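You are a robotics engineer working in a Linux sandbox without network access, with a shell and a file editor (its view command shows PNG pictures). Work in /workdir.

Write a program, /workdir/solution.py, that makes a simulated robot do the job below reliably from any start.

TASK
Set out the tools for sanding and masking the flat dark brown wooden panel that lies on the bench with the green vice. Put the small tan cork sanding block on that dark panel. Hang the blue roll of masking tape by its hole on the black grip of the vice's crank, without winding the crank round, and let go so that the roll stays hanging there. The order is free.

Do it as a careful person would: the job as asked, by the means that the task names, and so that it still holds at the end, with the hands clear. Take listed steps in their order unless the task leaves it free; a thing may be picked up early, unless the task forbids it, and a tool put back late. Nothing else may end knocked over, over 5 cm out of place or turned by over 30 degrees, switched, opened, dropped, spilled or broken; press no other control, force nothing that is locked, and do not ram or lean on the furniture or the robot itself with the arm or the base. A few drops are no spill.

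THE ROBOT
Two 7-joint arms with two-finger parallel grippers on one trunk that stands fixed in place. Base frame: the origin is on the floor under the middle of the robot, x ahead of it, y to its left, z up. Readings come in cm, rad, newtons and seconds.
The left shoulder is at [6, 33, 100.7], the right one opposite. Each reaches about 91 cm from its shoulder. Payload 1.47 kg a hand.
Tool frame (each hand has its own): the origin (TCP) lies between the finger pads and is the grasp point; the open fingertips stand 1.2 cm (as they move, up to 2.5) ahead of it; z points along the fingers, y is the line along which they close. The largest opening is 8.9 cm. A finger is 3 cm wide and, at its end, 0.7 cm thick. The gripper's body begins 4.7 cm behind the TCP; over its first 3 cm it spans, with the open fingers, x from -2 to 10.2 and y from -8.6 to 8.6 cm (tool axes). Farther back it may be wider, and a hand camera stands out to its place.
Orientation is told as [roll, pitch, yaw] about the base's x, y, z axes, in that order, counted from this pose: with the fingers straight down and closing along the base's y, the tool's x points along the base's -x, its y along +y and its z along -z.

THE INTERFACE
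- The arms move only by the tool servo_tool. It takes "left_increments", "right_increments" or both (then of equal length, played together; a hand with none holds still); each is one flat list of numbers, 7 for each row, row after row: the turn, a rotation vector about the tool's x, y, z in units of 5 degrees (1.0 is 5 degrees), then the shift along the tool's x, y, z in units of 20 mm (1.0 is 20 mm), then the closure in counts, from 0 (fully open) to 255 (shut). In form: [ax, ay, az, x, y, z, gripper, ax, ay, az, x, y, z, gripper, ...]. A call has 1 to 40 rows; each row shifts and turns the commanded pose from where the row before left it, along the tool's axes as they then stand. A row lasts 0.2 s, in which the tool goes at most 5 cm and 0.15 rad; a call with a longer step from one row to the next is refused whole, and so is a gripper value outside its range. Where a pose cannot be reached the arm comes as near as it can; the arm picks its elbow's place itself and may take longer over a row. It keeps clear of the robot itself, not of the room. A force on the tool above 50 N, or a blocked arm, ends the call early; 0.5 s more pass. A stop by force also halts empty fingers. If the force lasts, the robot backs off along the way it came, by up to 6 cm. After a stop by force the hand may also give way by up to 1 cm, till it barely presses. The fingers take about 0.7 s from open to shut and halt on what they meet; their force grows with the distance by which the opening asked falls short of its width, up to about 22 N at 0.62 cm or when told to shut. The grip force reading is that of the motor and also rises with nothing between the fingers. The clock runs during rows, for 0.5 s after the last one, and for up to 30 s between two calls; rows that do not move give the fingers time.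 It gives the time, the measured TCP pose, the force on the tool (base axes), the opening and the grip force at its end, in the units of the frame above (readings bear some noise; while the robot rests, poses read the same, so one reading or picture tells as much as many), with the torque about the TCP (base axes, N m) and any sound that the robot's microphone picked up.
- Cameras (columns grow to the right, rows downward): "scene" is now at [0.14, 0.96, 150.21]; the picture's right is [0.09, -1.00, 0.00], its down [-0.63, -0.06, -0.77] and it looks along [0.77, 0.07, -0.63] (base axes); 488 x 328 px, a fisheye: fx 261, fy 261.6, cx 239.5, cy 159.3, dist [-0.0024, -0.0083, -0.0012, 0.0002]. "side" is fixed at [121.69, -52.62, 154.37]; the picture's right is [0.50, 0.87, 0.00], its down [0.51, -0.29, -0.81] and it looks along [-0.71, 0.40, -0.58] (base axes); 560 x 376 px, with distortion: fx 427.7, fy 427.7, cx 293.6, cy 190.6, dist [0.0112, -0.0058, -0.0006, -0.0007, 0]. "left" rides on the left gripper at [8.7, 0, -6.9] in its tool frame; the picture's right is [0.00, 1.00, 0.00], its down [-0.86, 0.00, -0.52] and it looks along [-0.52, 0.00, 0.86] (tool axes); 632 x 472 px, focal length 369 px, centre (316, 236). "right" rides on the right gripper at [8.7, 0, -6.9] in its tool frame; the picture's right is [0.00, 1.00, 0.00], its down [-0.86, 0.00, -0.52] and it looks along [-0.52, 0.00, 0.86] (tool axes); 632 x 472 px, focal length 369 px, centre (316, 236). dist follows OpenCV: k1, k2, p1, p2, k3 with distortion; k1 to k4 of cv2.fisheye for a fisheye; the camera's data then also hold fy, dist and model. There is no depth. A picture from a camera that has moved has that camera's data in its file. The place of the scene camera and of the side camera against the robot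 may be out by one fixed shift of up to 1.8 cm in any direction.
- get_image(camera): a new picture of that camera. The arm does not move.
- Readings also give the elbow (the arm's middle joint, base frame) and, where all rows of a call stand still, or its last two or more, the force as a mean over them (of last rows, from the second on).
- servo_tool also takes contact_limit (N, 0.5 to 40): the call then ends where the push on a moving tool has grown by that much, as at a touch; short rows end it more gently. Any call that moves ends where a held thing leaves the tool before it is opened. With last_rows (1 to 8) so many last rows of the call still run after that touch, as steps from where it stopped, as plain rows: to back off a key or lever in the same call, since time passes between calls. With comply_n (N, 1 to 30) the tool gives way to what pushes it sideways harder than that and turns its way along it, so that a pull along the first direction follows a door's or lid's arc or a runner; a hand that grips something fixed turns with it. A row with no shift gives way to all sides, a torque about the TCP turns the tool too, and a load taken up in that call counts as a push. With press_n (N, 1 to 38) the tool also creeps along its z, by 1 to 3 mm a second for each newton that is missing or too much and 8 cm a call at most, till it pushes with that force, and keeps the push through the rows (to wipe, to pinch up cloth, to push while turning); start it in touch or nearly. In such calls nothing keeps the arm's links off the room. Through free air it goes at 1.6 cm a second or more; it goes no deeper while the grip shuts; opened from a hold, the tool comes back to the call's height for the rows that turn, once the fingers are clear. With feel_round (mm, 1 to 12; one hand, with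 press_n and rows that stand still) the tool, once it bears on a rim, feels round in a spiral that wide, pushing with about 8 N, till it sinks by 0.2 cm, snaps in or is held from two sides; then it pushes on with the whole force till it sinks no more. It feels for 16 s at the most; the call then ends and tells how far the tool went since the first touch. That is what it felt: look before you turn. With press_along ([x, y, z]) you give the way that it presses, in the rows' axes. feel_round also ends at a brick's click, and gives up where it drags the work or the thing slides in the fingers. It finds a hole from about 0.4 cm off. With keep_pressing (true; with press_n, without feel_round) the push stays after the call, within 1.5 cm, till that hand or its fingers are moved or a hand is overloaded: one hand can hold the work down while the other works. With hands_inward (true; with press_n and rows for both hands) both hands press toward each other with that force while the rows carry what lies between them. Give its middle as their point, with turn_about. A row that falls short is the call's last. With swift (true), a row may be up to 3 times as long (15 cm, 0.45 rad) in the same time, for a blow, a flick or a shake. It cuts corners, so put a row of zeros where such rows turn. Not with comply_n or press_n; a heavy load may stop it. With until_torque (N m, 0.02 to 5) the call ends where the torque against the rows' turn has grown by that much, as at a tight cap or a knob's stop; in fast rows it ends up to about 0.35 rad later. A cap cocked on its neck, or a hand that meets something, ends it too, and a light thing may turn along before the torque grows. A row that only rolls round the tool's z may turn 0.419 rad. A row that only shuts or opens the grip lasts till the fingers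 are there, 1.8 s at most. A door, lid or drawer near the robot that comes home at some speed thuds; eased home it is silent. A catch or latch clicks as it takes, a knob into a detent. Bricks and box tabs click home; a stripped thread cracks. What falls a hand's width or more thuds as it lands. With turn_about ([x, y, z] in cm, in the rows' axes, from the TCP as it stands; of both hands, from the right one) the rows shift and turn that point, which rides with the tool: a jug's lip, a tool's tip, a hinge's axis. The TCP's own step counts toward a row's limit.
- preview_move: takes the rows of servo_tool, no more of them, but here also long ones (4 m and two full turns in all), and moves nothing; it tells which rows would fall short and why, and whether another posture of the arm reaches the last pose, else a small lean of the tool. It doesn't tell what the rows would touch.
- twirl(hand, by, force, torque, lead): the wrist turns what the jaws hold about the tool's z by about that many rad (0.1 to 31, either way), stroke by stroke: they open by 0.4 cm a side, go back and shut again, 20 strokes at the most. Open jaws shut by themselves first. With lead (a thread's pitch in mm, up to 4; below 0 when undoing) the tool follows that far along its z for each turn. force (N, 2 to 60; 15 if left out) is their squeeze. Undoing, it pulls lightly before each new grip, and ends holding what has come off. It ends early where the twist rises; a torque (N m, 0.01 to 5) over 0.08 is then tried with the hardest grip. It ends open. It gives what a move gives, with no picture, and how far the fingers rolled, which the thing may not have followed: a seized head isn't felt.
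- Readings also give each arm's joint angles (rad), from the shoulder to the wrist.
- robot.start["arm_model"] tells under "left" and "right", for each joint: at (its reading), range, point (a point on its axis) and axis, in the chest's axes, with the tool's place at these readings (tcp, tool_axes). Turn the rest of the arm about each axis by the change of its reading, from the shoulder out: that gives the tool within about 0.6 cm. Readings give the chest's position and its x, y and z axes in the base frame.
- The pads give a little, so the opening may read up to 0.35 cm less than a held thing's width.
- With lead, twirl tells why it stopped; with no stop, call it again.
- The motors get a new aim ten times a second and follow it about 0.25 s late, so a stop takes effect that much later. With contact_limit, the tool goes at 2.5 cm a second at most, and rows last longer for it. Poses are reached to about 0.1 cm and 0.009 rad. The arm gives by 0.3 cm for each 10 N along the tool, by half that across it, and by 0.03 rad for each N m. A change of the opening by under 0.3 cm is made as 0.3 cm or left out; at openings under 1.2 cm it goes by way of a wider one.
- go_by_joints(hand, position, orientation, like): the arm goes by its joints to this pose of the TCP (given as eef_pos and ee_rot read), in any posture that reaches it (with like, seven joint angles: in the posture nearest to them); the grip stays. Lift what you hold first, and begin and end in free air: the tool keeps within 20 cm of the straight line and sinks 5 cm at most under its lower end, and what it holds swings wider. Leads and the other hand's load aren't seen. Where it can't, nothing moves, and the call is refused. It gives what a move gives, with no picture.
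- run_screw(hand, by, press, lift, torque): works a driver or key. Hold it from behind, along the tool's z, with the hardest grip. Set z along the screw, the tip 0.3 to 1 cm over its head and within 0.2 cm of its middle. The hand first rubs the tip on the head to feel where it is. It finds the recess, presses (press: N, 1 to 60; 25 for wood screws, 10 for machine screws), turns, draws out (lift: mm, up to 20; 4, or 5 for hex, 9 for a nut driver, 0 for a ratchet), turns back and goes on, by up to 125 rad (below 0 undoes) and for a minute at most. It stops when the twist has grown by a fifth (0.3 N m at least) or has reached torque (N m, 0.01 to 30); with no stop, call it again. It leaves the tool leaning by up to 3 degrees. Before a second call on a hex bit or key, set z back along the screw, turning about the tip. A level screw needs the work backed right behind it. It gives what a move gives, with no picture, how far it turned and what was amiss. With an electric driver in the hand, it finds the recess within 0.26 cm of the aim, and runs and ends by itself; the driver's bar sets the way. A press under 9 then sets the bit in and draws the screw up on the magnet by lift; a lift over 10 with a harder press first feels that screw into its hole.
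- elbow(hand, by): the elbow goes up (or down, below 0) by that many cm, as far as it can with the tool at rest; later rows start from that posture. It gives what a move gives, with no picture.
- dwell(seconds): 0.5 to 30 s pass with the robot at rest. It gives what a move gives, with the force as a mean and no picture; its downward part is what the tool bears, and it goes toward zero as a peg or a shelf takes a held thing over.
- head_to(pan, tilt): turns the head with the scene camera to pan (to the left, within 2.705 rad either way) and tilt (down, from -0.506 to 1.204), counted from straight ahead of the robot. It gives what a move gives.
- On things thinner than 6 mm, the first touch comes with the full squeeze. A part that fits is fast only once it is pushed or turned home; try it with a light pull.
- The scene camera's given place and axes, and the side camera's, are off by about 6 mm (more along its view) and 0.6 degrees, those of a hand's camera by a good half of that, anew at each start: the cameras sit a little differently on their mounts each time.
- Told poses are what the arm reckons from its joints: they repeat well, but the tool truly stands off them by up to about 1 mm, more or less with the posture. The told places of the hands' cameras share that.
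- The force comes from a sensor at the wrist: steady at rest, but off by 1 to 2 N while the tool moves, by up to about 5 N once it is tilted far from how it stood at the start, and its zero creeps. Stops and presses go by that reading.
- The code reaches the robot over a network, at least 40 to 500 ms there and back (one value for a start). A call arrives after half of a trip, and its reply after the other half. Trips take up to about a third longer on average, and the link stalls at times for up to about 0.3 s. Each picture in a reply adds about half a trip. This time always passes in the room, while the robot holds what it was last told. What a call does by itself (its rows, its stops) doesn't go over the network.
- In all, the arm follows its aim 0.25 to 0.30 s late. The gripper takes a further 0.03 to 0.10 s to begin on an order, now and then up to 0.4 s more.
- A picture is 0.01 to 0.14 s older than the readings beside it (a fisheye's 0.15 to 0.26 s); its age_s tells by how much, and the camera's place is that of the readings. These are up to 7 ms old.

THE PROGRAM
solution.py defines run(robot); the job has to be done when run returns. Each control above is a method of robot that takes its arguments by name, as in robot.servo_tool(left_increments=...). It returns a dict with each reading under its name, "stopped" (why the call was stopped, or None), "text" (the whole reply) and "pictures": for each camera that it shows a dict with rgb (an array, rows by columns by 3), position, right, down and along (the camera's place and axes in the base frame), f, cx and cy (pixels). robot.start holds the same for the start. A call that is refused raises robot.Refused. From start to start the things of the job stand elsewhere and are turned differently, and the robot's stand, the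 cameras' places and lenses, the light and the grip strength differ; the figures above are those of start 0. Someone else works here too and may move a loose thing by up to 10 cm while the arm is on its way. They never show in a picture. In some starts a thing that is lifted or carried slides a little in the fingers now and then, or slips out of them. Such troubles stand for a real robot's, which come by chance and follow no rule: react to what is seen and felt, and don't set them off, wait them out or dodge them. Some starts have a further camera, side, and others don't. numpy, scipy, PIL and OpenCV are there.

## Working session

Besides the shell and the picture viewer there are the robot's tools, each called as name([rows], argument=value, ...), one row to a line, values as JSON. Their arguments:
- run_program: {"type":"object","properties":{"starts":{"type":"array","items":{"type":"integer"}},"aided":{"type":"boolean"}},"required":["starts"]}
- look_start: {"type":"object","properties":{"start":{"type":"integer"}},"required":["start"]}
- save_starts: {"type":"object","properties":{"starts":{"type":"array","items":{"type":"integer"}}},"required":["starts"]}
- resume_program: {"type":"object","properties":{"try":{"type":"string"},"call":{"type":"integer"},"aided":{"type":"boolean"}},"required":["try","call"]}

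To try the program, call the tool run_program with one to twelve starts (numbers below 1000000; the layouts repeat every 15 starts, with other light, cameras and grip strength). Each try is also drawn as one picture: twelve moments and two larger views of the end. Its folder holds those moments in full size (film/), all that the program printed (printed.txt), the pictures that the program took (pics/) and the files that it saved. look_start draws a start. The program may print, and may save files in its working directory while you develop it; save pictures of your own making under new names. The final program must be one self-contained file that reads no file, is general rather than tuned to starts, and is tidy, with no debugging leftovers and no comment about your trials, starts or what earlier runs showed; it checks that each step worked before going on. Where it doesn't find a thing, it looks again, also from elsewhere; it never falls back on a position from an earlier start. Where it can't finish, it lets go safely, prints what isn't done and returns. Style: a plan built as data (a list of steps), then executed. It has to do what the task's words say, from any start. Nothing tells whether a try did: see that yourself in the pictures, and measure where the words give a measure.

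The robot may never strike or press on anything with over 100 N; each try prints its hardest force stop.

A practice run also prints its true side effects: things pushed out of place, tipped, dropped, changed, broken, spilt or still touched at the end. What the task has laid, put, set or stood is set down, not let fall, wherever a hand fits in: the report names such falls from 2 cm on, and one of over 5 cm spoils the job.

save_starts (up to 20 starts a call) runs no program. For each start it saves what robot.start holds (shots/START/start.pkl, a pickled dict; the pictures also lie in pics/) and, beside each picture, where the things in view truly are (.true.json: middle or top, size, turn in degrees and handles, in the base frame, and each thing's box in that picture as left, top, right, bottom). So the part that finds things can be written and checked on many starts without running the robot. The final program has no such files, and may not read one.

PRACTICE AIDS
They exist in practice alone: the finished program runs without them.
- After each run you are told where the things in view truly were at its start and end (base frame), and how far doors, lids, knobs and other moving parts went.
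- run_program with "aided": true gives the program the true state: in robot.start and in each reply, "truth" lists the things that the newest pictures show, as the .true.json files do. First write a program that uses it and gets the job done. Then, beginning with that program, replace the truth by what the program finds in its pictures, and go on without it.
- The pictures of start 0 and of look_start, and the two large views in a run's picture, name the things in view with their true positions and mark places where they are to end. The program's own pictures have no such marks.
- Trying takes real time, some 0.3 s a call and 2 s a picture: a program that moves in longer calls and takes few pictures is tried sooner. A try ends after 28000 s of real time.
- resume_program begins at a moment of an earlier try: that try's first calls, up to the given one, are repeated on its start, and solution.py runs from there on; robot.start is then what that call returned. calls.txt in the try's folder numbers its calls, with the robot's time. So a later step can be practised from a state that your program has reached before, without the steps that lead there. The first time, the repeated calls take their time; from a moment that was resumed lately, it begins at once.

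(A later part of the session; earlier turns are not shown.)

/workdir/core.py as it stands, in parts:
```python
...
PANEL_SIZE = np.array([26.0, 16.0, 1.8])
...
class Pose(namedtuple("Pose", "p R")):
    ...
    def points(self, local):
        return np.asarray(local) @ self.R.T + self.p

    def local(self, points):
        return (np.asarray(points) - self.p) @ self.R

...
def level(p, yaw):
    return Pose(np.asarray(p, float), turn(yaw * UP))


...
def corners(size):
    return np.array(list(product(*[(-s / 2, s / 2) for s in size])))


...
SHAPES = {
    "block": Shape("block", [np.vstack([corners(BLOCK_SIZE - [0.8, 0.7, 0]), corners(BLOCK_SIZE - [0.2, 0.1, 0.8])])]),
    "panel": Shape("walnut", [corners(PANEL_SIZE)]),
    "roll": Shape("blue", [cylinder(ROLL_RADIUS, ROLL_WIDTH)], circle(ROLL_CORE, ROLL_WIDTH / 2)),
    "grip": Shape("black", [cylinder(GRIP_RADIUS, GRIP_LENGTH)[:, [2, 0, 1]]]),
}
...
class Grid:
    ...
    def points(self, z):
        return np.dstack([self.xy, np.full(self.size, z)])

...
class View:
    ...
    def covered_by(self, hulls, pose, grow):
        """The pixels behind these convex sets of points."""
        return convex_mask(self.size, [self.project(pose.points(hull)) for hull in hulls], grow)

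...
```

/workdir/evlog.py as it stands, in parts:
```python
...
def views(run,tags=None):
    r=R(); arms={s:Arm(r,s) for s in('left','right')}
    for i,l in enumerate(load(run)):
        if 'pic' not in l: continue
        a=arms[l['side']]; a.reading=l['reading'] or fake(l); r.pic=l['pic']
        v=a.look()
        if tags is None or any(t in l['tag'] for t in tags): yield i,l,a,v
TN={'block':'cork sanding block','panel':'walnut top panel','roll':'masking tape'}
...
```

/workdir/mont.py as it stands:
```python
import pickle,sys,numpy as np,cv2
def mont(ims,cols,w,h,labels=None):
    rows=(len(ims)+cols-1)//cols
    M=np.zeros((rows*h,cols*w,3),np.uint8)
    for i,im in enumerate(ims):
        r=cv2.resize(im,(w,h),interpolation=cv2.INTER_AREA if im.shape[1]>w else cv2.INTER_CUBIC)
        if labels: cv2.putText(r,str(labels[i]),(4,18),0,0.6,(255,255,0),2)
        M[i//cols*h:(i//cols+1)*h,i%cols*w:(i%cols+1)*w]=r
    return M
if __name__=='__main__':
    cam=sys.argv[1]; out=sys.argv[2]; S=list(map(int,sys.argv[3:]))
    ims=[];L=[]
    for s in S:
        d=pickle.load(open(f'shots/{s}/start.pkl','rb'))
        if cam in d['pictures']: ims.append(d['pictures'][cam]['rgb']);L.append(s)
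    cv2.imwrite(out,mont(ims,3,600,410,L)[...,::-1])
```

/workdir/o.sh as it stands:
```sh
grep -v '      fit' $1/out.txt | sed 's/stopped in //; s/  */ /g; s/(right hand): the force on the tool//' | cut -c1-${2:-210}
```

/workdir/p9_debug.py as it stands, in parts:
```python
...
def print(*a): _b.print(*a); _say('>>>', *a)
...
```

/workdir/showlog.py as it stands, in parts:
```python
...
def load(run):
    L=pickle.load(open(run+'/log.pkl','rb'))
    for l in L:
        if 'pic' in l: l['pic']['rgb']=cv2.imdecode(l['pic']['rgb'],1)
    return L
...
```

View /workdir/v/a.png

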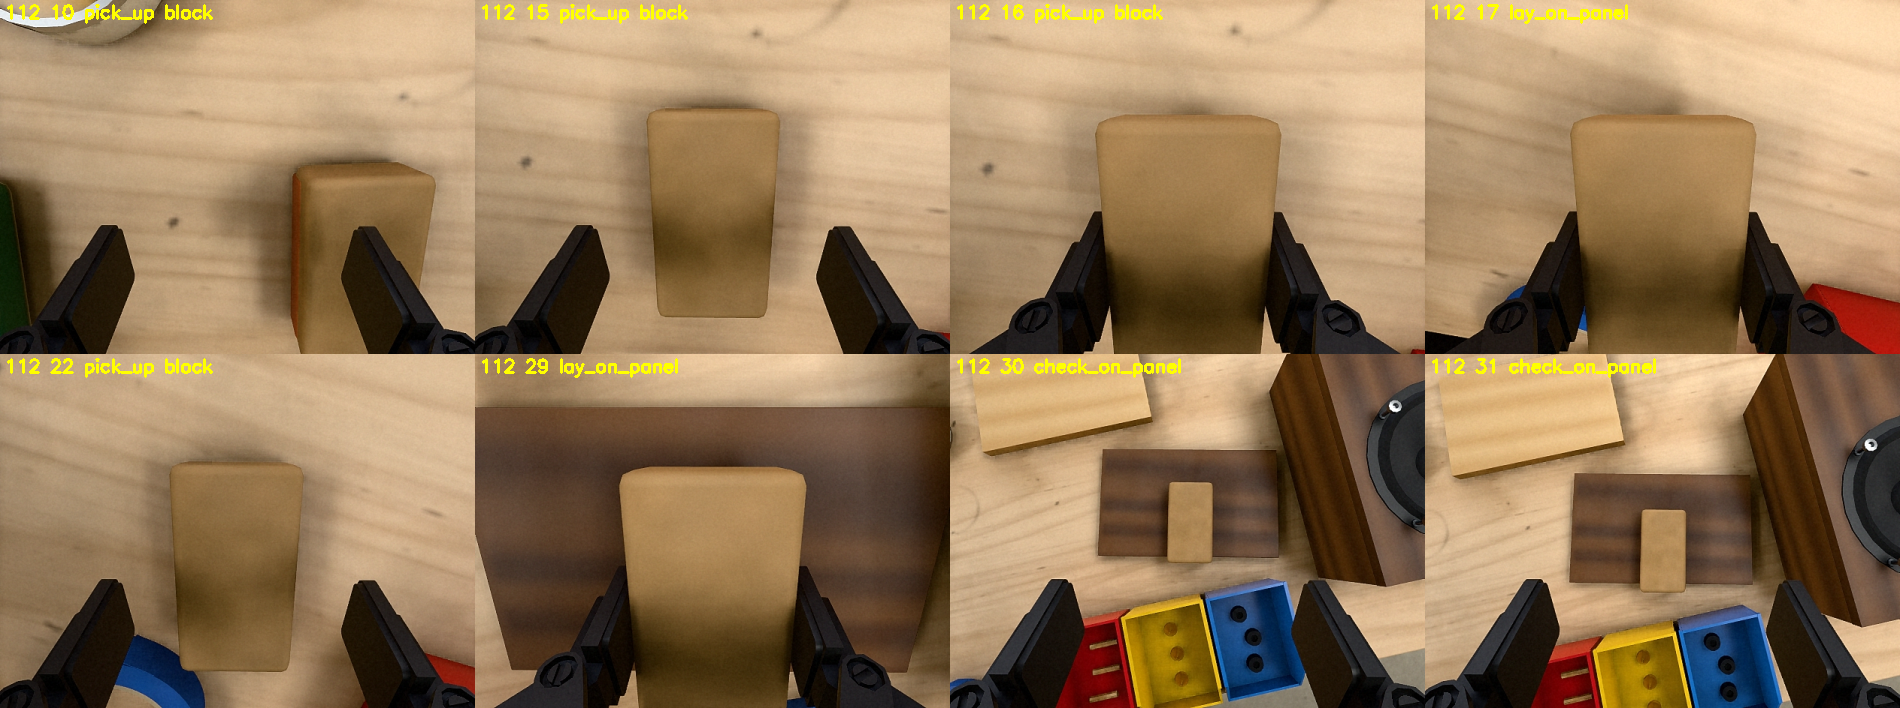

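```bash
cd /workdir && cat > showmaps.py <<'E'
import sys,cv2,numpy as np
from evlog import views
from mont import mont
names=sys.argv[1].split(','); ims,tags=[],[]
for a in sys.argv[2:]:
    run,_,idx=a.partition(':')
    for i,l,arm,v in views('runs/'+run):
        if str(i) in idx.split(','):
            ims.append(l['pic']['rgb']); tags.append(run[9:]+' '+l['tag'])
            for n in names:
                m=np.uint8(255*np.dstack([v.maps[n]]*3)); m[v.maps['clear']<.5]=(80,0,80); ims.append(m); tags.append(n)
            print(run,i,v.bench_tone)
c=(len(names)+1)*2; w=1900//c
cv2.imwrite('v/a.png',mont(ims,c,w,int(w*.747),tags)[...,::-1])
E
python showmaps.py block,cork 013_start112:15,16,17,22,29; sh o.sh runs/013_start113 170 | grep -n -B3 '>>>' | cut -c1-200; sh o.sh runs/013_start109 170 | grep -n -B3 '>>>' | cut -c1-200
```

```text
013_start112 15 [5.38 0.16 0.23]
013_start112 16 [5.38 0.16 0.23]
013_start112 17 [5.38 0.16 0.23]
013_start112 22 [5.38 0.16 0.23]
013_start112 29 [5.38 0.16 0.23]
40- hold [-0.25 -0.04 1.74] tilt 0.42
41-== lay_on_panel 3.6
42- move t=40.0 r p=[ 79.61 -47.47 96. ] yl=[0.06 0.42] q=[-0.25 0.73 0.04 1.17 0.11 0.85 -0.34] F=[0.1, 0.0, 0.7] w=0.0 row 13 (right hand): the held thing left the tool; t
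43:>>> While trying to put the cork block on the dark panel: row 13 (right hand): the held thing left the tool; the commanded pose is now the measured one
--
60- look 14 [('cork', [80.4, -47.8, 91.5], 102.0, 0), ('waln', [80.1, -47.0, 88.9], 93.0, 0), ('mask', [58.6, -14.6, 89.2], -41.0, 0)]
61- move t=53.4 r p=[ 80. -47.82 96.51] yl=[0.21 0.4 ] q=[-0.28 0.79 0.07 1.03 0.14 0.96 -0.51] F=[-0.4, 0.2, 0.5] w=8.88 err [-0.05 -0.03 -0.04] top 96.6
62- look 15 [('cork', [80.4, -47.8, 91.5], 102.0, 0), ('waln', [80.1, -47.0, 88.9], 93.0, 0), ('mask', [58.6, -14.6, 89.2], -41.0, 0)]
63:>>> While trying to put the cork block on the dark panel: the block is no longer there
--
78- look 19 [('cork', [80.4, -47.8, 91.5], 102.0, 0), ('waln', [80.1, -47.0, 88.9], 93.0, 0), ('mask', [58.6, -14.6, 89.2], -41.0, 0)]
79- move t=64.8 r p=[ 80.08 -47.74 96.46] yl=[0.21 0.4 ] q=[-0.28 0.79 0.07 1.03 0.15 0.96 -0.52] F=[-0.1, 0.2, 0.4] w=8.88 err [ 0.06 0.02 -0.09] top 96.6
80- look 20 [('cork', [80.4, -47.8, 91.5], 102.0, 0), ('waln', [80.1, -47.0, 88.9], 93.0, 0), ('mask', [58.6, -14.6, 89.2], -41.0, 0)]
81:>>> While trying to put the cork block on the dark panel: the block is no longer there
--
104- hold [-1.1 -0.18 3.44] tilt 0.34
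105- move t=83.8 r p=[ 80.06 -47.78 95.28] yl=[0.21 0.41] q=[-0.28 0.79 0.06 1.07 0.15 0.92 -0.52] F=[-0.2, 0.3, 0.3] w=6.0 row 3  changed by as much as was asked; the err [ 
106- grip 8.88 8.88
107:>>> While trying to put the cork block on the dark panel: the block slid down in the fingers
--
123- look 30 [('cork', [80.4, -47.7, 91.5], 102.0, 0), ('waln', [80.1, -47.0, 88.9], 93.0, 0), ('mask', [58.6, -14.6, 89.2], -41.0, 0)]
124- move t=97.1 r p=[ 80.07 -47.67 96.57] yl=[0.22 0.41] q=[-0.28 0.79 0.07 1.03 0.16 0.96 -0.53] F=[0.1, 0.2, 0.2] w=8.88 err [-0. -0.03 0.02] top 96.6
125- look 31 [('cork', [80.4, -47.7, 91.5], 102.0, 0), ('waln', [80.1, -47.0, 88.9], 93.0, 0), ('mask', [58.6, -14.6, 89.2], -41.0, 0)]
126:>>> While trying to put the cork block on the dark panel: the block is no longer there
--
141- look 35 [('cork', [80.4, -47.7, 91.5], 102.0, 0), ('waln', [80.1, -47.0, 88.9], 93.0, 0), ('mask', [58.6, -14.6, 89.2], -41.0, 0)]
142- move t=108.7 r p=[ 80.15 -47.69 96.58] yl=[0.21 0.4 ] q=[-0.27 0.8 0.06 1.02 0.16 0.97 -0.52] F=[-0.3, 0.8, 0.1] w=8.88 err [ 0.1 -0.06 0.03] top 96.6
143- look 36 [('cork', [80.4, -47.7, 91.5], 102.0, 0), ('waln', [80.1, -47.0, 88.9], 93.0, 0), ('mask', [58.6, -14.6, 89.2], -41.0, 0)]
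144:>>> While trying to put the cork block on the dark panel: the block is no longer there
--
205- move t=163.5 r p=[35.73 5.42 98.88] yl=[0.01 1.57] q=[-0.31 -1.99 1.69 2.48 0.95 0.45 0.93] F=[-0.3, 1.1, -0.6] w=2.05 err [-5.4 0. 0.03] top 98.9
206- grip 0 2.05
207- move t=165.7 r p=[33.86 5.38 98.84] yl=[0.01 1.57] q=[-0.24 -1.93 1.69 2.51 0.79 0.44 1.04] F=[-0.4, 1.0, -0.3] w=2.05 err [ 0.03 0. -0.01] top 98.9
208:>>> While trying to hang the roll of tape on the crank's grip: the right arm fell short of its aim
--
257- survey ['panel', 'block'] {'grip': (([ 42.71, 10. , 100. ]), 0), 'panel': (([ 79.93, -47.08, 88.9 ]), -267), 'roll': (([42.35, 9.77, 97.32]), -181), 'block': (([ 79.71, 
258-== clear_hands 17.0
259- swing True t=229.1 r p=[ 36.63 -51.83 128. ] yl=[-0.55 0.31] q=[-0.57 -0.44 0.01 1.64 0.01 1.64 -0.01] F=[-0.3, 0.7, -0.1] w=8.88 
260:>>> Done: get ready and find the vice
261:>>> Done: put the cork block on the dark panel
262:>>> Done: hang the roll of tape on the crank's grip
263:>>> Done: take the hands clear
105- move t=125.9 r p=[ 19.49 -27.94 102.19] yl=[-0.86 1.35] q=[ 0.69 -1.16 1.05 2.88 -0.33 1.71 1.88] F=[0.0, 0.2, 0.0] w=3.92 err [ -9.85 51.21 -16.8 ] top 119.0
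106- move t=127.4 r p=[ 19.49 -27.94 102.19] yl=[-0.86 1.35] q=[ 0.69 -1.16 1.05 2.88 -0.33 1.71 1.88] F=[-0.2, 0.1, 0.0] w=3.92 err [ -9.85 51.21 -16.8 ] top 119.0
107- survey None {'grip': (([ 48.03, -19.84, 100. ]), -45), 'panel': (([ 32.56, -84.87, 88.9 ]), 57), 'roll': (([ 47.72, -19.65, 97.46]), -226)}
108:>>> While trying to see that the block still lies on the panel: the right arm fell short of its aim
--
110- move t=128.8 r p=[ 19.5 -27.94 102.19] yl=[-0.86 1.35] q=[ 0.69 -1.16 1.05 2.88 -0.33 1.71 1.88] F=[-0.1, 0.1, 0.0] w=3.92 err [ -9.73 50.42 -16.8 ] top 119.0
111- move t=130.2 r p=[ 19.49 -27.94 102.19] yl=[-0.86 1.35] q=[ 0.69 -1.16 1.05 2.88 -0.33 1.71 1.88] F=[-0.1, 0.2, -0.1] w=3.92 err [ -9.74 50.42 -16.8 ] top 119.0
112- survey None {'grip': (([ 48.03, -19.84, 100. ]), -45), 'roll': (([ 47.72, -19.65, 97.46]), -226)}
113:>>> While trying to put the cork block on the dark panel: the right arm fell short of its aim
--
153- look 38 [('cork', [32.6, -85.6, 91.5], 12.0, 0), ('waln', [32.5, -84.7, 88.9], -124.0, 0), ('mask', [48.1, -19.8, 97.3], -136.0, 90)]
154- move t=174.1 r p=[ 32.62 -85.42 96.12] yl=[-1.37 -0. ] q=[-1.06 0.41 -0.05 1.52 0.02 1.22 0.26] F=[-0.2, -0.1, 0.2] w=8.88 err [ 0. 0.01 -0. ] top 96.1
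155- look 39 [('cork', [32.6, -85.6, 91.5], 12.0, 0), ('waln', [32.5, -84.7, 88.9], -124.0, 0), ('mask', [48.1, -19.8, 97.3], -136.0, 90)]
156:>>> While trying to put the cork block on the dark panel: the block is no longer there
--
171- look 43 [('cork', [32.6, -85.6, 91.5], 12.0, 0), ('waln', [32.5, -84.7, 88.9], -124.0, 0), ('mask', [48.1, -19.8, 97.3], -136.0, 90)]
172- move t=188.2 r p=[ 32.64 -85.38 96.01] yl=[-1.36 -0. ] q=[-1.1 0.41 0. 1.52 -0.01 1.21 0.26] F=[-0.2, 0.0, 0.3] w=8.88 err [ 0.03 0.08 -0.11] top 96.1
173- look 44 [('cork', [32.6, -85.6, 91.5], 12.0, 0), ('waln', [32.5, -84.7, 88.9], -124.0, 0), ('mask', [48.1, -19.8, 97.3], -136.0, 90)]
174:>>> While trying to put the cork block on the dark panel: the block is no longer there
--
189- look 48 [('cork', [32.6, -85.6, 91.5], 12.0, 0), ('waln', [32.5, -84.7, 88.9], -124.0, 0), ('mask', [48.1, -19.8, 97.3], -136.0, 90)]
190- move t=202.4 r p=[ 32.56 -85.43 96.04] yl=[-1.37 -0.01] q=[-1.09 0.41 -0.01 1.52 0.01 1.22 0.27] F=[-0.2, -0.2, 0.7] w=8.88 err [-0.06 -0.01 -0.08] top 96.1
191- look 49 [('cork', [32.6, -85.6, 91.5], 12.0, 0), ('waln', [32.5, -84.7, 88.9], -124.0, 0), ('mask', [48.1, -19.8, 97.3], -136.0, 90)]
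192:>>> While trying to put the cork block on the dark panel: the block is no longer there
--
227- survey ['panel', 'block'] {'grip': (([ 48.03, -19.84, 100. ]), -45), 'roll': (([ 47.72, -19.65, 97.46]), -226), 'panel': (([ 32.6 , -84.91, 88.9 ]), 56), 'block': (([ 32
228-== clear_hands 18.4
229- swing True t=237.7 r p=[ 36.68 -51.77 127.98] yl=[-0.55 0.31] q=[-0.56 -0.44 0.01 1.63 0. 1.64 0. ] F=[0.1, 0.1, 0.0] w=8.88 
230:>>> Done: get ready and find the vice
231:>>> Done: put the cork block on the dark panel
232:>>> Done: hang the roll of tape on the crank's grip
233:>>> Done: take the hands clear
```

View /workdir/v/a.png

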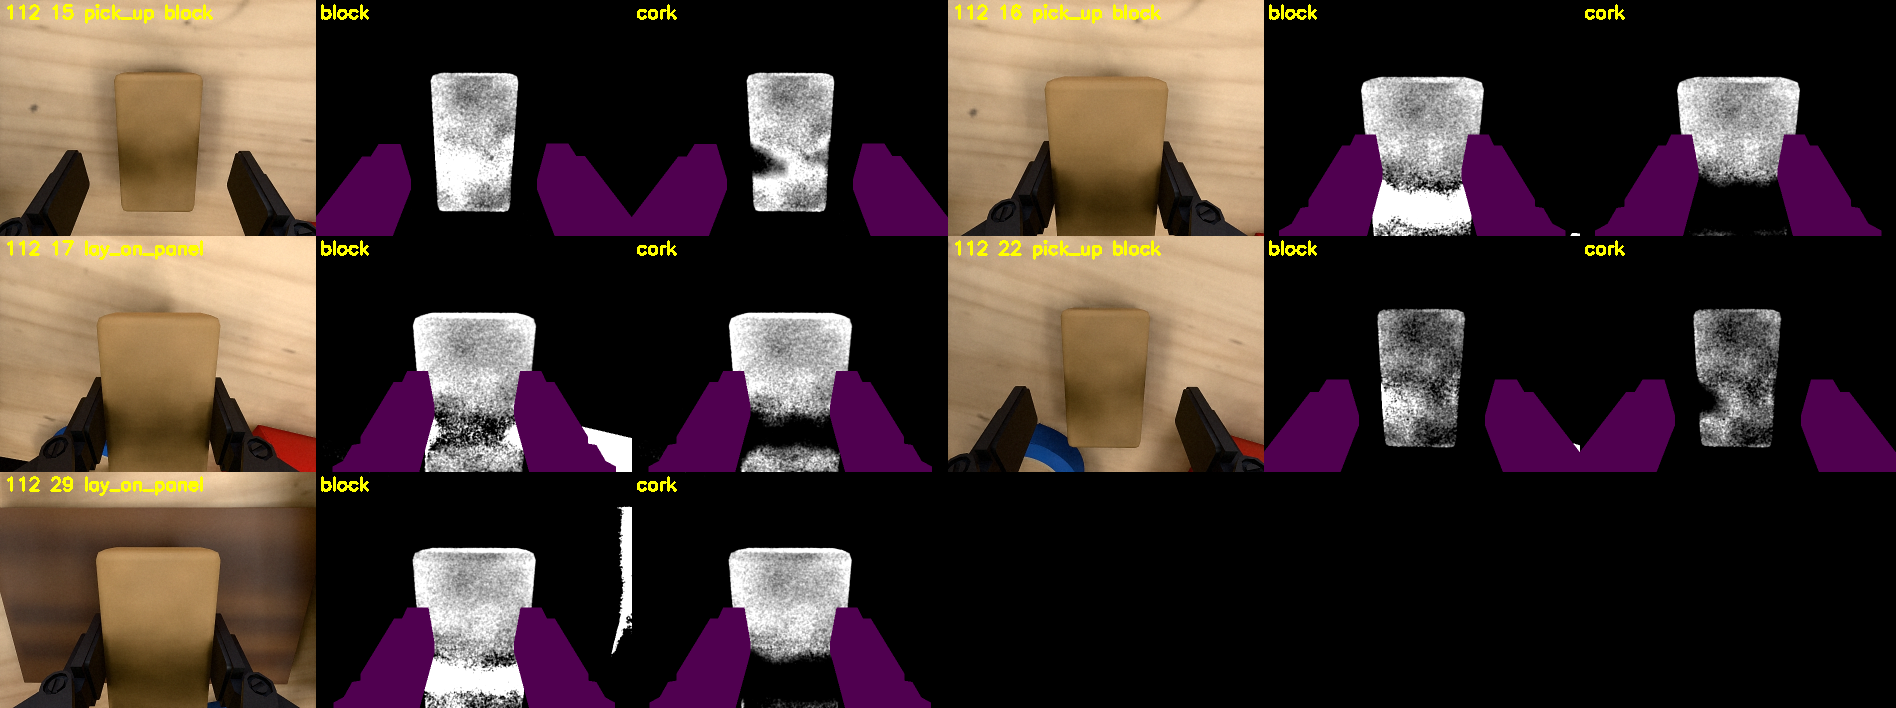

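```bash
cd /workdir && cat > gather.py <<'E'
import sys,glob,pickle,numpy as np,cv2
from evlog import *
def true_pose(name,t,arm=None):
    yaw=np.radians(t['yaw'])
    return level(t['centre'],yaw+(np.pi/2 if name=='block' else 0))
def tone_of(rgb):
    log=np.log(cv2.GaussianBlur(rgb.astype(np.float32),(0,0),1.0)+4)
    return np.dstack([log[...,1],log[...,0]-log[...,1],log[...,1]-log[...,2]])
if __name__=='__main__':
  D={}; rng=np.random.default_rng(0)
  for run in sorted(glob.glob('runs/0*_start*')):
    if not glob.glob(run+'/log.pkl') or int(run[5:8])<8: continue
    d=D[run[5:]]={'block':[],'bench':[],'panel':[],'tone':None}
    for i,l,a,v in views(run):
        T=l['truth']; tb=T.get(TN['block']); tp=T.get(TN['panel'])
        if not tb or tb['tilt']>3: continue
        pb=true_pose('block',tb)
        if v.camera.local(pb.p)[2]<5: continue
        tone=tone_of(l['pic']['rgb'])-v.bench_tone; d['tone']=v.bench_tone
        s=369/np.linalg.norm(pb.p-v.camera.p); g=int(0.5*s)+2
        m=v.covered_by(SHAPES['block'].hulls,pb,0); clear=v.maps['clear']>.5
        inner=cv2.erode(np.uint8(m),np.ones((2*g+1,)*2))>0
        ring=v.covered_by(SHAPES['block'].hulls,pb,int(3.5*s))&~v.covered_by(SHAPES['block'].hulls,pb,g)&clear
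        pm=np.zeros(v.size,bool); pin=pm
        if tp:
            pp=true_pose('panel',tp)
            if v.camera.local(pp.points(corners(PANEL_SIZE)))[:,2].min()>1:
                pm=v.covered_by(SHAPES['panel'].hulls,pp,g); pin=(cv2.erode(np.uint8(pm),np.ones((4*g+1,)*2))>0)&~v.covered_by(SHAPES['block'].hulls,pb,g)&clear
            else: continue
        for k,mask in(('block',inner&clear),('bench',ring&~pm),('panel',pin)):
            x=tone[mask]
            if len(x)>200: d[k].append(x[rng.integers(len(x),size=400)])
    for k in('block','bench','panel'): d[k]=np.vstack(d[k]) if d[k] else np.zeros((0,3))
  pickle.dump(D,open('v/tones.pkl','wb'))
  for r,d in D.items(): print(r,d['tone'],'block',np.median(d['block'],0),'panel',np.median(d['panel'],0))
E
python gather.py; python -c "import matplotlib; print(matplotlib.__version__)"
```

```text
008_start2 [5.34 0.19 0.26] block [-0.46  0.1   0.26] panel [-0.98  0.16  0.07]
009_start0 [5.18 0.19 0.26] block [-0.38  0.1   0.27] panel [-0.93  0.16  0.08]
009_start1 [5.09 0.22 0.3 ] block [-0.38  0.09  0.26] panel [-0.9   0.15  0.06]
009_start10 [5.26 0.19 0.26] block [-0.46  0.09  0.26] panel [-1.    0.17  0.08]
009_start3 [5.26 0.19 0.27] block [-0.5   0.09  0.28] panel [-1.04  0.16  0.1 ]
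009_start4 [5.19 0.19 0.27] block [-0.31  0.08  0.23] panel [-0.89  0.15  0.04]
009_start5 [5.26 0.17 0.28] block [-0.55  0.1   0.29] panel [-1.13  0.17  0.13]
010_start11 [5.27 0.17 0.24] block [-0.57  0.1   0.27] panel [-1.13  0.18  0.08]
010_start12 [5.23 0.19 0.25] block [-0.49  0.1   0.29] panel [-1.1   0.19  0.13]
010_start13 [5.29 0.17 0.22] block [-0.49  0.1   0.25] panel [-1.    0.14  0.04]
010_start14 [5.15 0.19 0.27] block [-0.45  0.09  0.26] panel [-1.01  0.16  0.04]
010_start6 [5.23 0.2  0.27] block [-0.57  0.1   0.3 ] panel [-1.16  0.2   0.13]
010_start7 [5.23 0.18 0.26] block [-0.48  0.09  0.25] panel [-0.94  0.14  0.04]
010_start8 [5.25 0.18 0.24] block [-0.43  0.09  0.25] panel [-0.95  0.15  0.05]
010_start9 [5.14 0.12 0.25] block [-0.43  0.09  0.28] panel [-0.98  0.16  0.09]
011_start15 [5.44 0.12 0.26] block [-0.48  0.15  0.26] panel [-1.06  0.23  0.11]
011_start16 [5.08 0.17 0.26] block [-0.41  0.09  0.27] panel [-0.96  0.16  0.08]
011_start19 [5.28 0.16 0.26] block [-0.38  0.08  0.24] panel [-0.96  0.15  0.06]
011_start22 [5.26 0.2  0.26] block [-0.45  0.09  0.26] panel [-1.05  0.16  0.09]
011_start23 [5.14 0.2  0.25] block [-0.47  0.1   0.27] panel [-1.03  0.17  0.06]
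011_start25 [5.26 0.19 0.29] block [-0.53  0.1   0.27] panel [-1.12  0.18  0.12]
011_start28 [5.21 0.16 0.27] block [-0.48  0.09  0.28] panel [-1.07  0.18  0.11]
011_start29 [5.1  0.14 0.27] block [-0.33  0.09  0.26] panel [-0.91  0.15  0.08]
013_start105 [5.16 0.19 0.26] block [-0.44  0.1   0.27] panel [-0.98  0.16  0.07]
013_start106 [5.19 0.21 0.28] block [-0.55  0.1   0.28] panel [-1.11  0.18  0.1 ]
013_start109 [5.28 0.11 0.22] block [-0.37  0.08  0.22] panel [-0.99  0.16  0.07]
013_start112 [5.38 0.16 0.23] block [-0.49  0.09  0.23] panel [-1.04  0.15  0.05]
013_start113 [5.13 0.2  0.28] block [-0.48  0.1   0.29] panel [-1.13  0.2   0.16]
013_start115 [5.29 0.16 0.24] block [-0.49  0.09  0.25] panel [-1.04  0.16  0.07]
013_start118 [5.23 0.13 0.25] block [-0.51  0.1   0.29] panel [-1.08  0.18  0.11]
013_start119 [5.17 0.2  0.28] block [-0.43  0.09  0.27] panel [-1.01  0.16  0.07]Traceback (most recent call last):
  File "<string>", line 1, in <module>
    import matplotlib; print(matplotlib.__version__)
    ^^^^^^^^^^^^^^^^^
ModuleNotFoundError: No module named 'matplotlib'
```

```bash
cd /workdir && cat > scat.py <<'E'
import pickle,numpy as np,cv2,sys
D=pickle.load(open('v/tones.pkl','rb'))
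def plot(sets,ix,iy,xr,yr,W=620,H=480,title=''):
    im=np.zeros((H,W,3),np.float32)
    for c,X in enumerate(sets):
        h=np.histogram2d(iy(X),ix(X),bins=(H//2,W//2),range=(yr,xr))[0][::-1]
        h=np.log1p(h); h/=h.max()+1e-9
        im[...,c]=cv2.resize(np.float32(h),(W,H),interpolation=0)**.7
    im=np.uint8(im*255)
    for x in np.arange(np.ceil(xr[0]*2)/2,xr[1],.5 if xr[1]-xr[0]>1.5 else .1):
        u=int((x-xr[0])/(xr[1]-xr[0])*W); cv2.line(im,(u,H-8),(u,H),(255,255,255)); cv2.putText(im,'%.1f'%x,(u,H-10),0,.4,(255,255,255))
    for y in np.arange(np.ceil(yr[0]*10)/10,yr[1],.1):
        u=H-int((y-yr[0])/(yr[1]-yr[0])*H); cv2.line(im,(0,u),(W,u),(50,50,50)); cv2.putText(im,'%.1f'%y,(2,u),0,.4,(255,255,255))
    cv2.putText(im,title,(60,15),0,.5,(255,255,0))
    return im
def sets(runs): return [np.vstack([D[r][k] for r in runs]) for k in('block','bench','panel')]
L=lambda X:X[:,0]; R=lambda X:X[:,1]; Y=lambda X:X[:,2]
if __name__=='__main__':
  rows=[]
  for f,yr,n in((Y,(-.3,.9),'yellow'),(R,(-.3,.5),'red')):
    rows.append(np.hstack([plot(sets(r),L,f,(-2.5,.4),yr,title=n+' vs light '+t) for r,t in((list(D),'all'),(['013_start112'],'112'),(['013_start113'],'113'))]))
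  cv2.imwrite('v/a.png',np.vstack(rows)[...,::-1])
E
python scat.py
```

```text
(no output)
```

View /workdir/v/a.png

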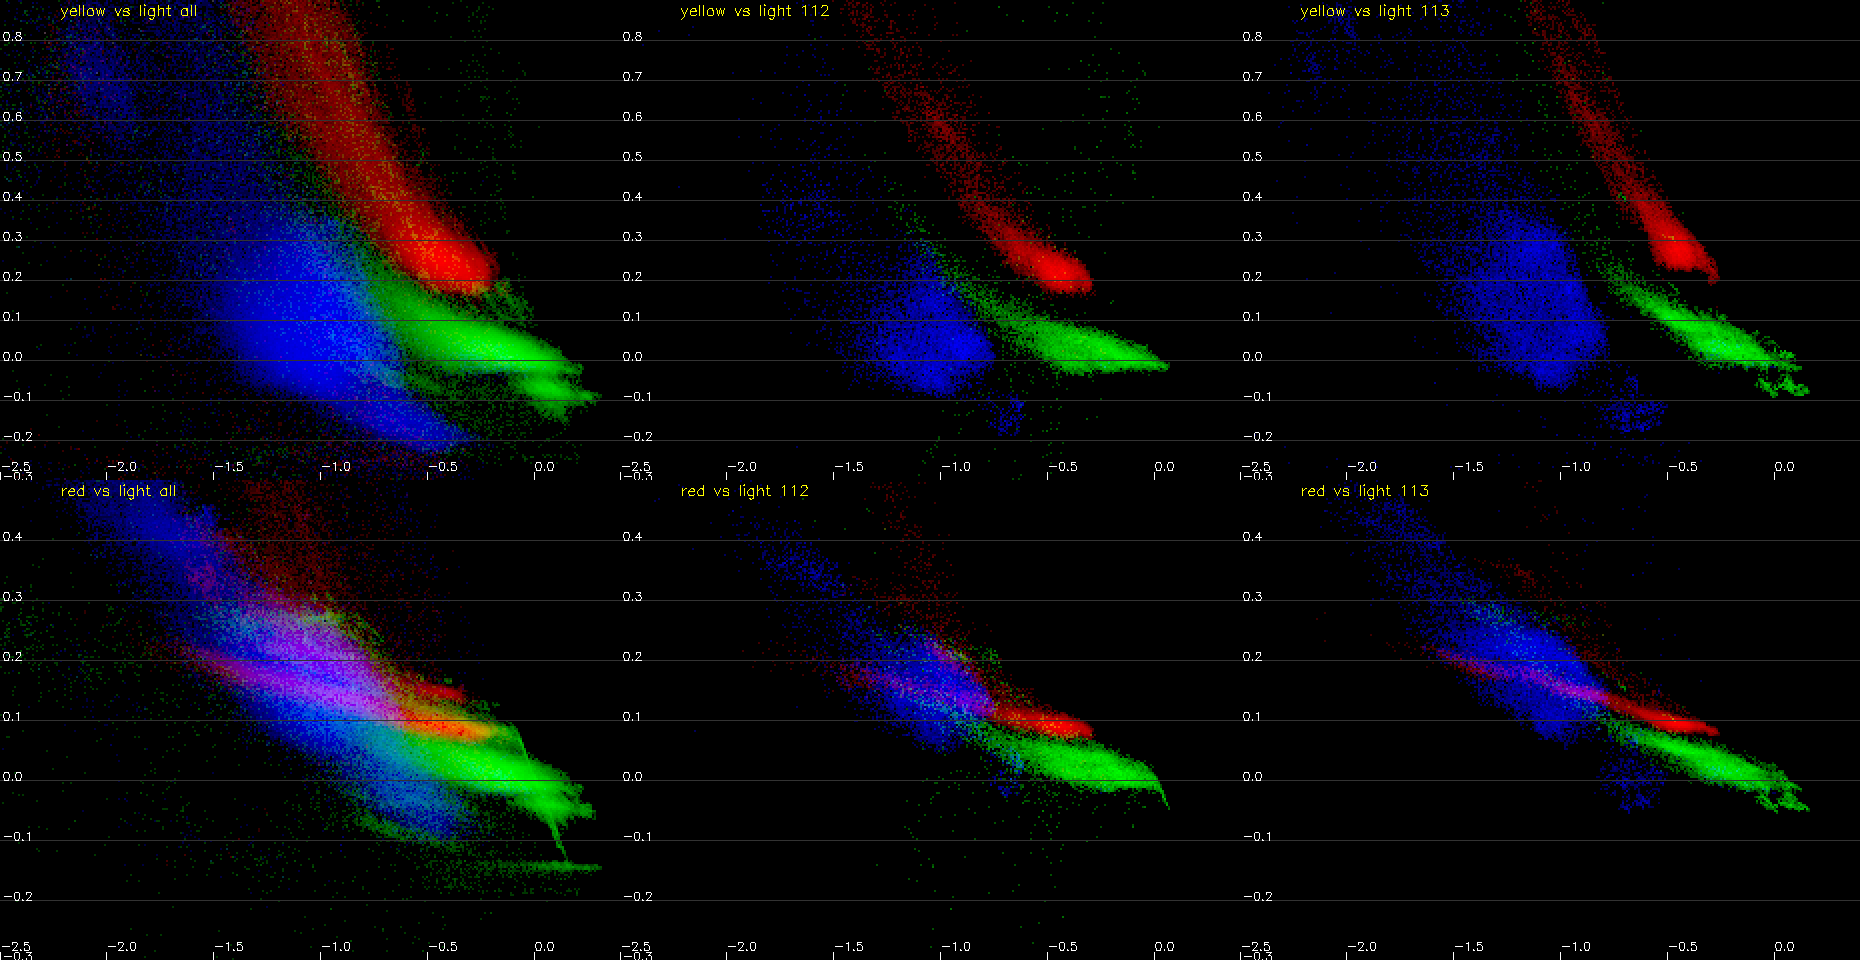

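```bash
cd /workdir && cat > sep.py <<'E'
from scat import *
def rgb(t): return np.exp(np.stack([t[...,0]+t[...,1],t[...,0],t[...,0]-t[...,2]],-1))-4
def lin(c): c=np.maximum(c,0)/255; return np.where(c<.04045,c/12.92,((c+.055)/1.055)**2.4)
def untone(c):
    m=c.min(-1,keepdims=True); x=np.where(m<.04,np.sqrt(m/6.25),m+.04); return c+(x-m)
def tones(c):
    l=np.log(c+1e-3); return np.stack([l[...,1],l[...,0]-l[...,1],l[...,1]-l[...,2]],-1)
F={'pbr':lambda c,b:tones(untone(lin(c)))}
for a in(.01,.02,.04,.06,.1): F['abs%g'%a]=lambda c,b,a=a:tones(lin(c)+a)
for a in(.04,.08,.12): F['rel%g'%a]=lambda c,b,a=a:tones(lin(c)+a*lin(b)[1])
for a in(20,50,100,200): F['g%g'%a]=lambda c,b,a=a:tones(c+a)
def feat(f,runs=None):
    out=[]
    for k in('block','bench','panel'):
        out.append(np.vstack([f(rgb(d[k]+d['tone']),rgb(d['tone']))-f(rgb(d['tone']),rgb(d['tone'])) for r,d in D.items() if runs is None or r in runs]))
    return out
if __name__=='__main__':
  for n,f in F.items():
    B,N,P=feat(f); best=None
    for s in np.arange(-.3,.3,.01):
        b,m=B[:,2]+s*B[:,0],N[:,2]+s*N[:,0]
        lo,hi=np.percentile(b,2),np.percentile(m,95); q=(lo-hi)/(np.median(b)-np.median(m))
        if best is None or q>best[0]: best=(q,s,lo,hi,np.median(b),np.median(m))
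    print(n,np.round(best,3))
  rows=[]
  for g,yr,t in((Y,(-.3,.9),'yellow'),(R,(-.2,.7),'red')):
    rows.append(np.hstack([plot(feat(F[n]),L,g,(-3,.5),yr,title=t+' '+n) for n in('pbr','abs0.06','g100')]))
  cv2.imwrite('v/a.png',np.vstack(rows)[...,::-1])
E
python sep.py
```

```text
pbr [ 0.253 -0.06   0.213  0.14   0.319  0.03 ]
abs0.01 [ 0.192 -0.05   0.358  0.275  0.487  0.055]
abs0.02 [ 0.062 -0.18   0.399  0.372  0.535  0.1  ]
abs0.04 [-0.052 -0.28   0.364  0.384  0.506  0.122]
abs0.06 [-0.164 -0.3    0.273  0.326  0.433  0.111]
abs0.1 [ 9.63486e+02  2.60000e-01 -7.07000e-01  2.10000e-02 -1.11000e-01
 -1.10000e-01]
rel0.04 [ 0.116 -0.16   0.396  0.346  0.525  0.093]
rel0.08 [ 0.053 -0.28   0.405  0.385  0.519  0.125]
rel0.12 [-0.025 -0.3    0.318  0.326  0.448  0.115]
g20 [ 0.357  0.15   0.097  0.041  0.149 -0.007]
g50 [ 0.379  0.08   0.082  0.036  0.119 -0.003]
g100 [0.36  0.01  0.062 0.03  0.09  0.001]
g200 [ 0.313 -0.07   0.044  0.025  0.063  0.003]
```

View /workdir/v/a.png

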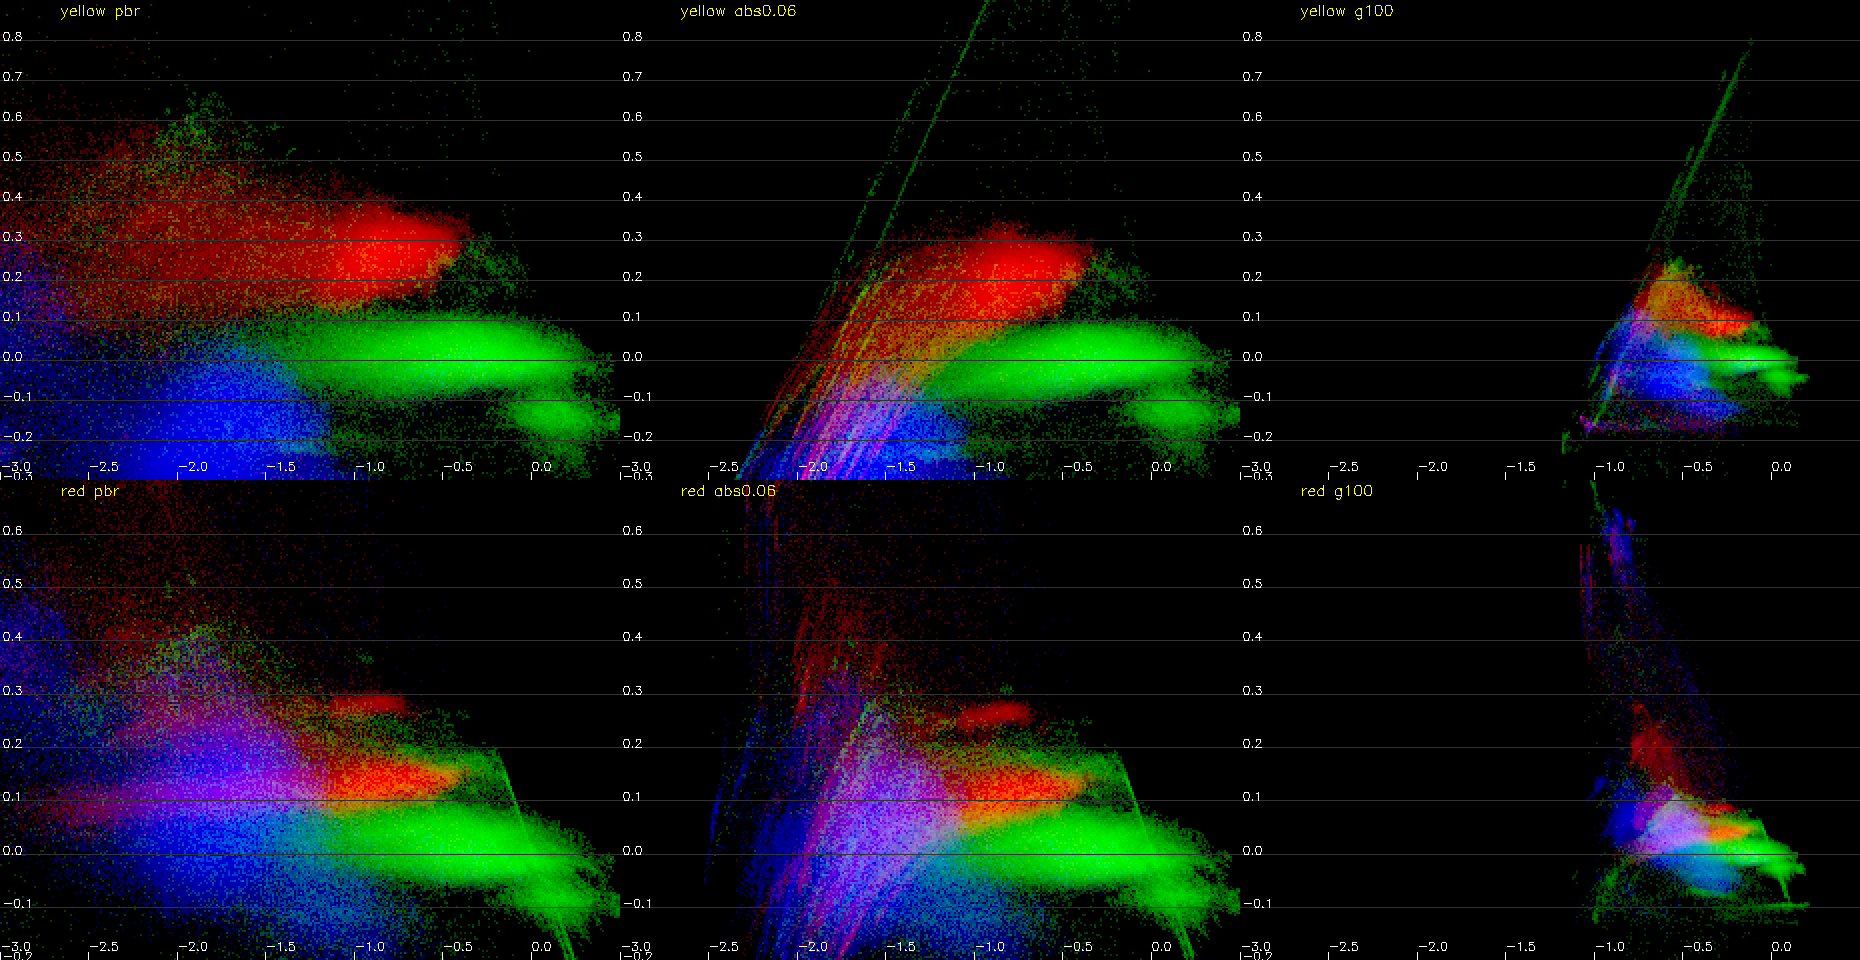

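```bash
cd /workdir && cat > sep2.py <<'E'
from sep import *
F={}
for g in(.35,.42,.5,.6):
    F['npbr%g'%g]=lambda c,b,g=g:tones(untone(lin(c)/lin(b)[1]*g))
    F['wpbr%g'%g]=lambda c,b,g=g:tones(untone(lin(c)/lin(b)*g*np.array([1.48,1,.56])))
for a in(.15,.25,.4,.6): F['r%g'%a]=lambda c,b,a=a:tones(c+a*b[1])
F['g60']=lambda c,b:tones(c+60)
for n,f in F.items():
    B,N,P=feat(f); best=None
    for s in np.arange(-.2,.2,.01):
      for t in(0,.2,.4,.6):
        b,m=B[:,2]+s*B[:,0]+t*B[:,1],N[:,2]+s*N[:,0]+t*N[:,1]
        lo,hi=np.percentile(b,3),np.percentile(m,94); q=(lo-hi)/(np.median(b)-np.median(m))
        if best is None or q>best[0]: best=(q,s,t,lo,hi,np.median(b),np.median(m),np.percentile(P[:,2]+s*P[:,0]+t*P[:,1],[90,97]))
    print(n,np.round(best[:-1],3),best[-1].round(3))
cv2.imwrite('v/a.png',np.hstack([plot(feat(F[n]),L,Y,xr,yr,title=n) for n,xr,yr in(('npbr0.42',(-3,.5),(-.4,.6)),('r0.25',(-1.3,.3),(-.2,.4)),('r0.4',(-1.1,.3),(-.15,.3)))])[...,::-1])
E
python sep2.py
```

```text
npbr0.35 [ 0.387 -0.11   0.     0.238  0.134  0.308  0.04 ] [0.112 0.36 ]
wpbr0.35 [ 0.383 -0.11   0.2    0.259  0.147  0.333  0.041] [0.182 0.492]
npbr0.42 [ 0.397 -0.09   0.     0.25   0.137  0.324  0.038] [0.096 0.333]
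wpbr0.42 [ 0.39  -0.09   0.2    0.274  0.152  0.351  0.041] [0.17  0.465]
npbr0.5 [ 0.406 -0.07   0.     0.26   0.138  0.337  0.036] [0.083 0.306]
wpbr0.5 [ 0.395 -0.07   0.2    0.285  0.156  0.367  0.039] [0.16  0.438]
npbr0.6 [ 0.413 -0.05   0.     0.27   0.139  0.35   0.033] [0.074 0.283]
wpbr0.6 [ 0.398 -0.05   0.     0.267  0.141  0.35   0.033] [0.075 0.289]
r0.15 [ 0.421  0.12   0.     0.099  0.037  0.144 -0.004] [0.035 0.205]
r0.25 [ 0.426  0.07   0.     0.092  0.037  0.129 -0.001] [0.028 0.126]
r0.4 [0.428 0.03  0.    0.078 0.032 0.108 0.001] [0.018 0.075]
r0.6 [ 0.424 -0.01   0.     0.065  0.028  0.089  0.002] [0.015 0.052]
g60 [ 0.451  0.05   0.     0.085  0.033  0.116 -0.   ] [0.017 0.09 ]
```

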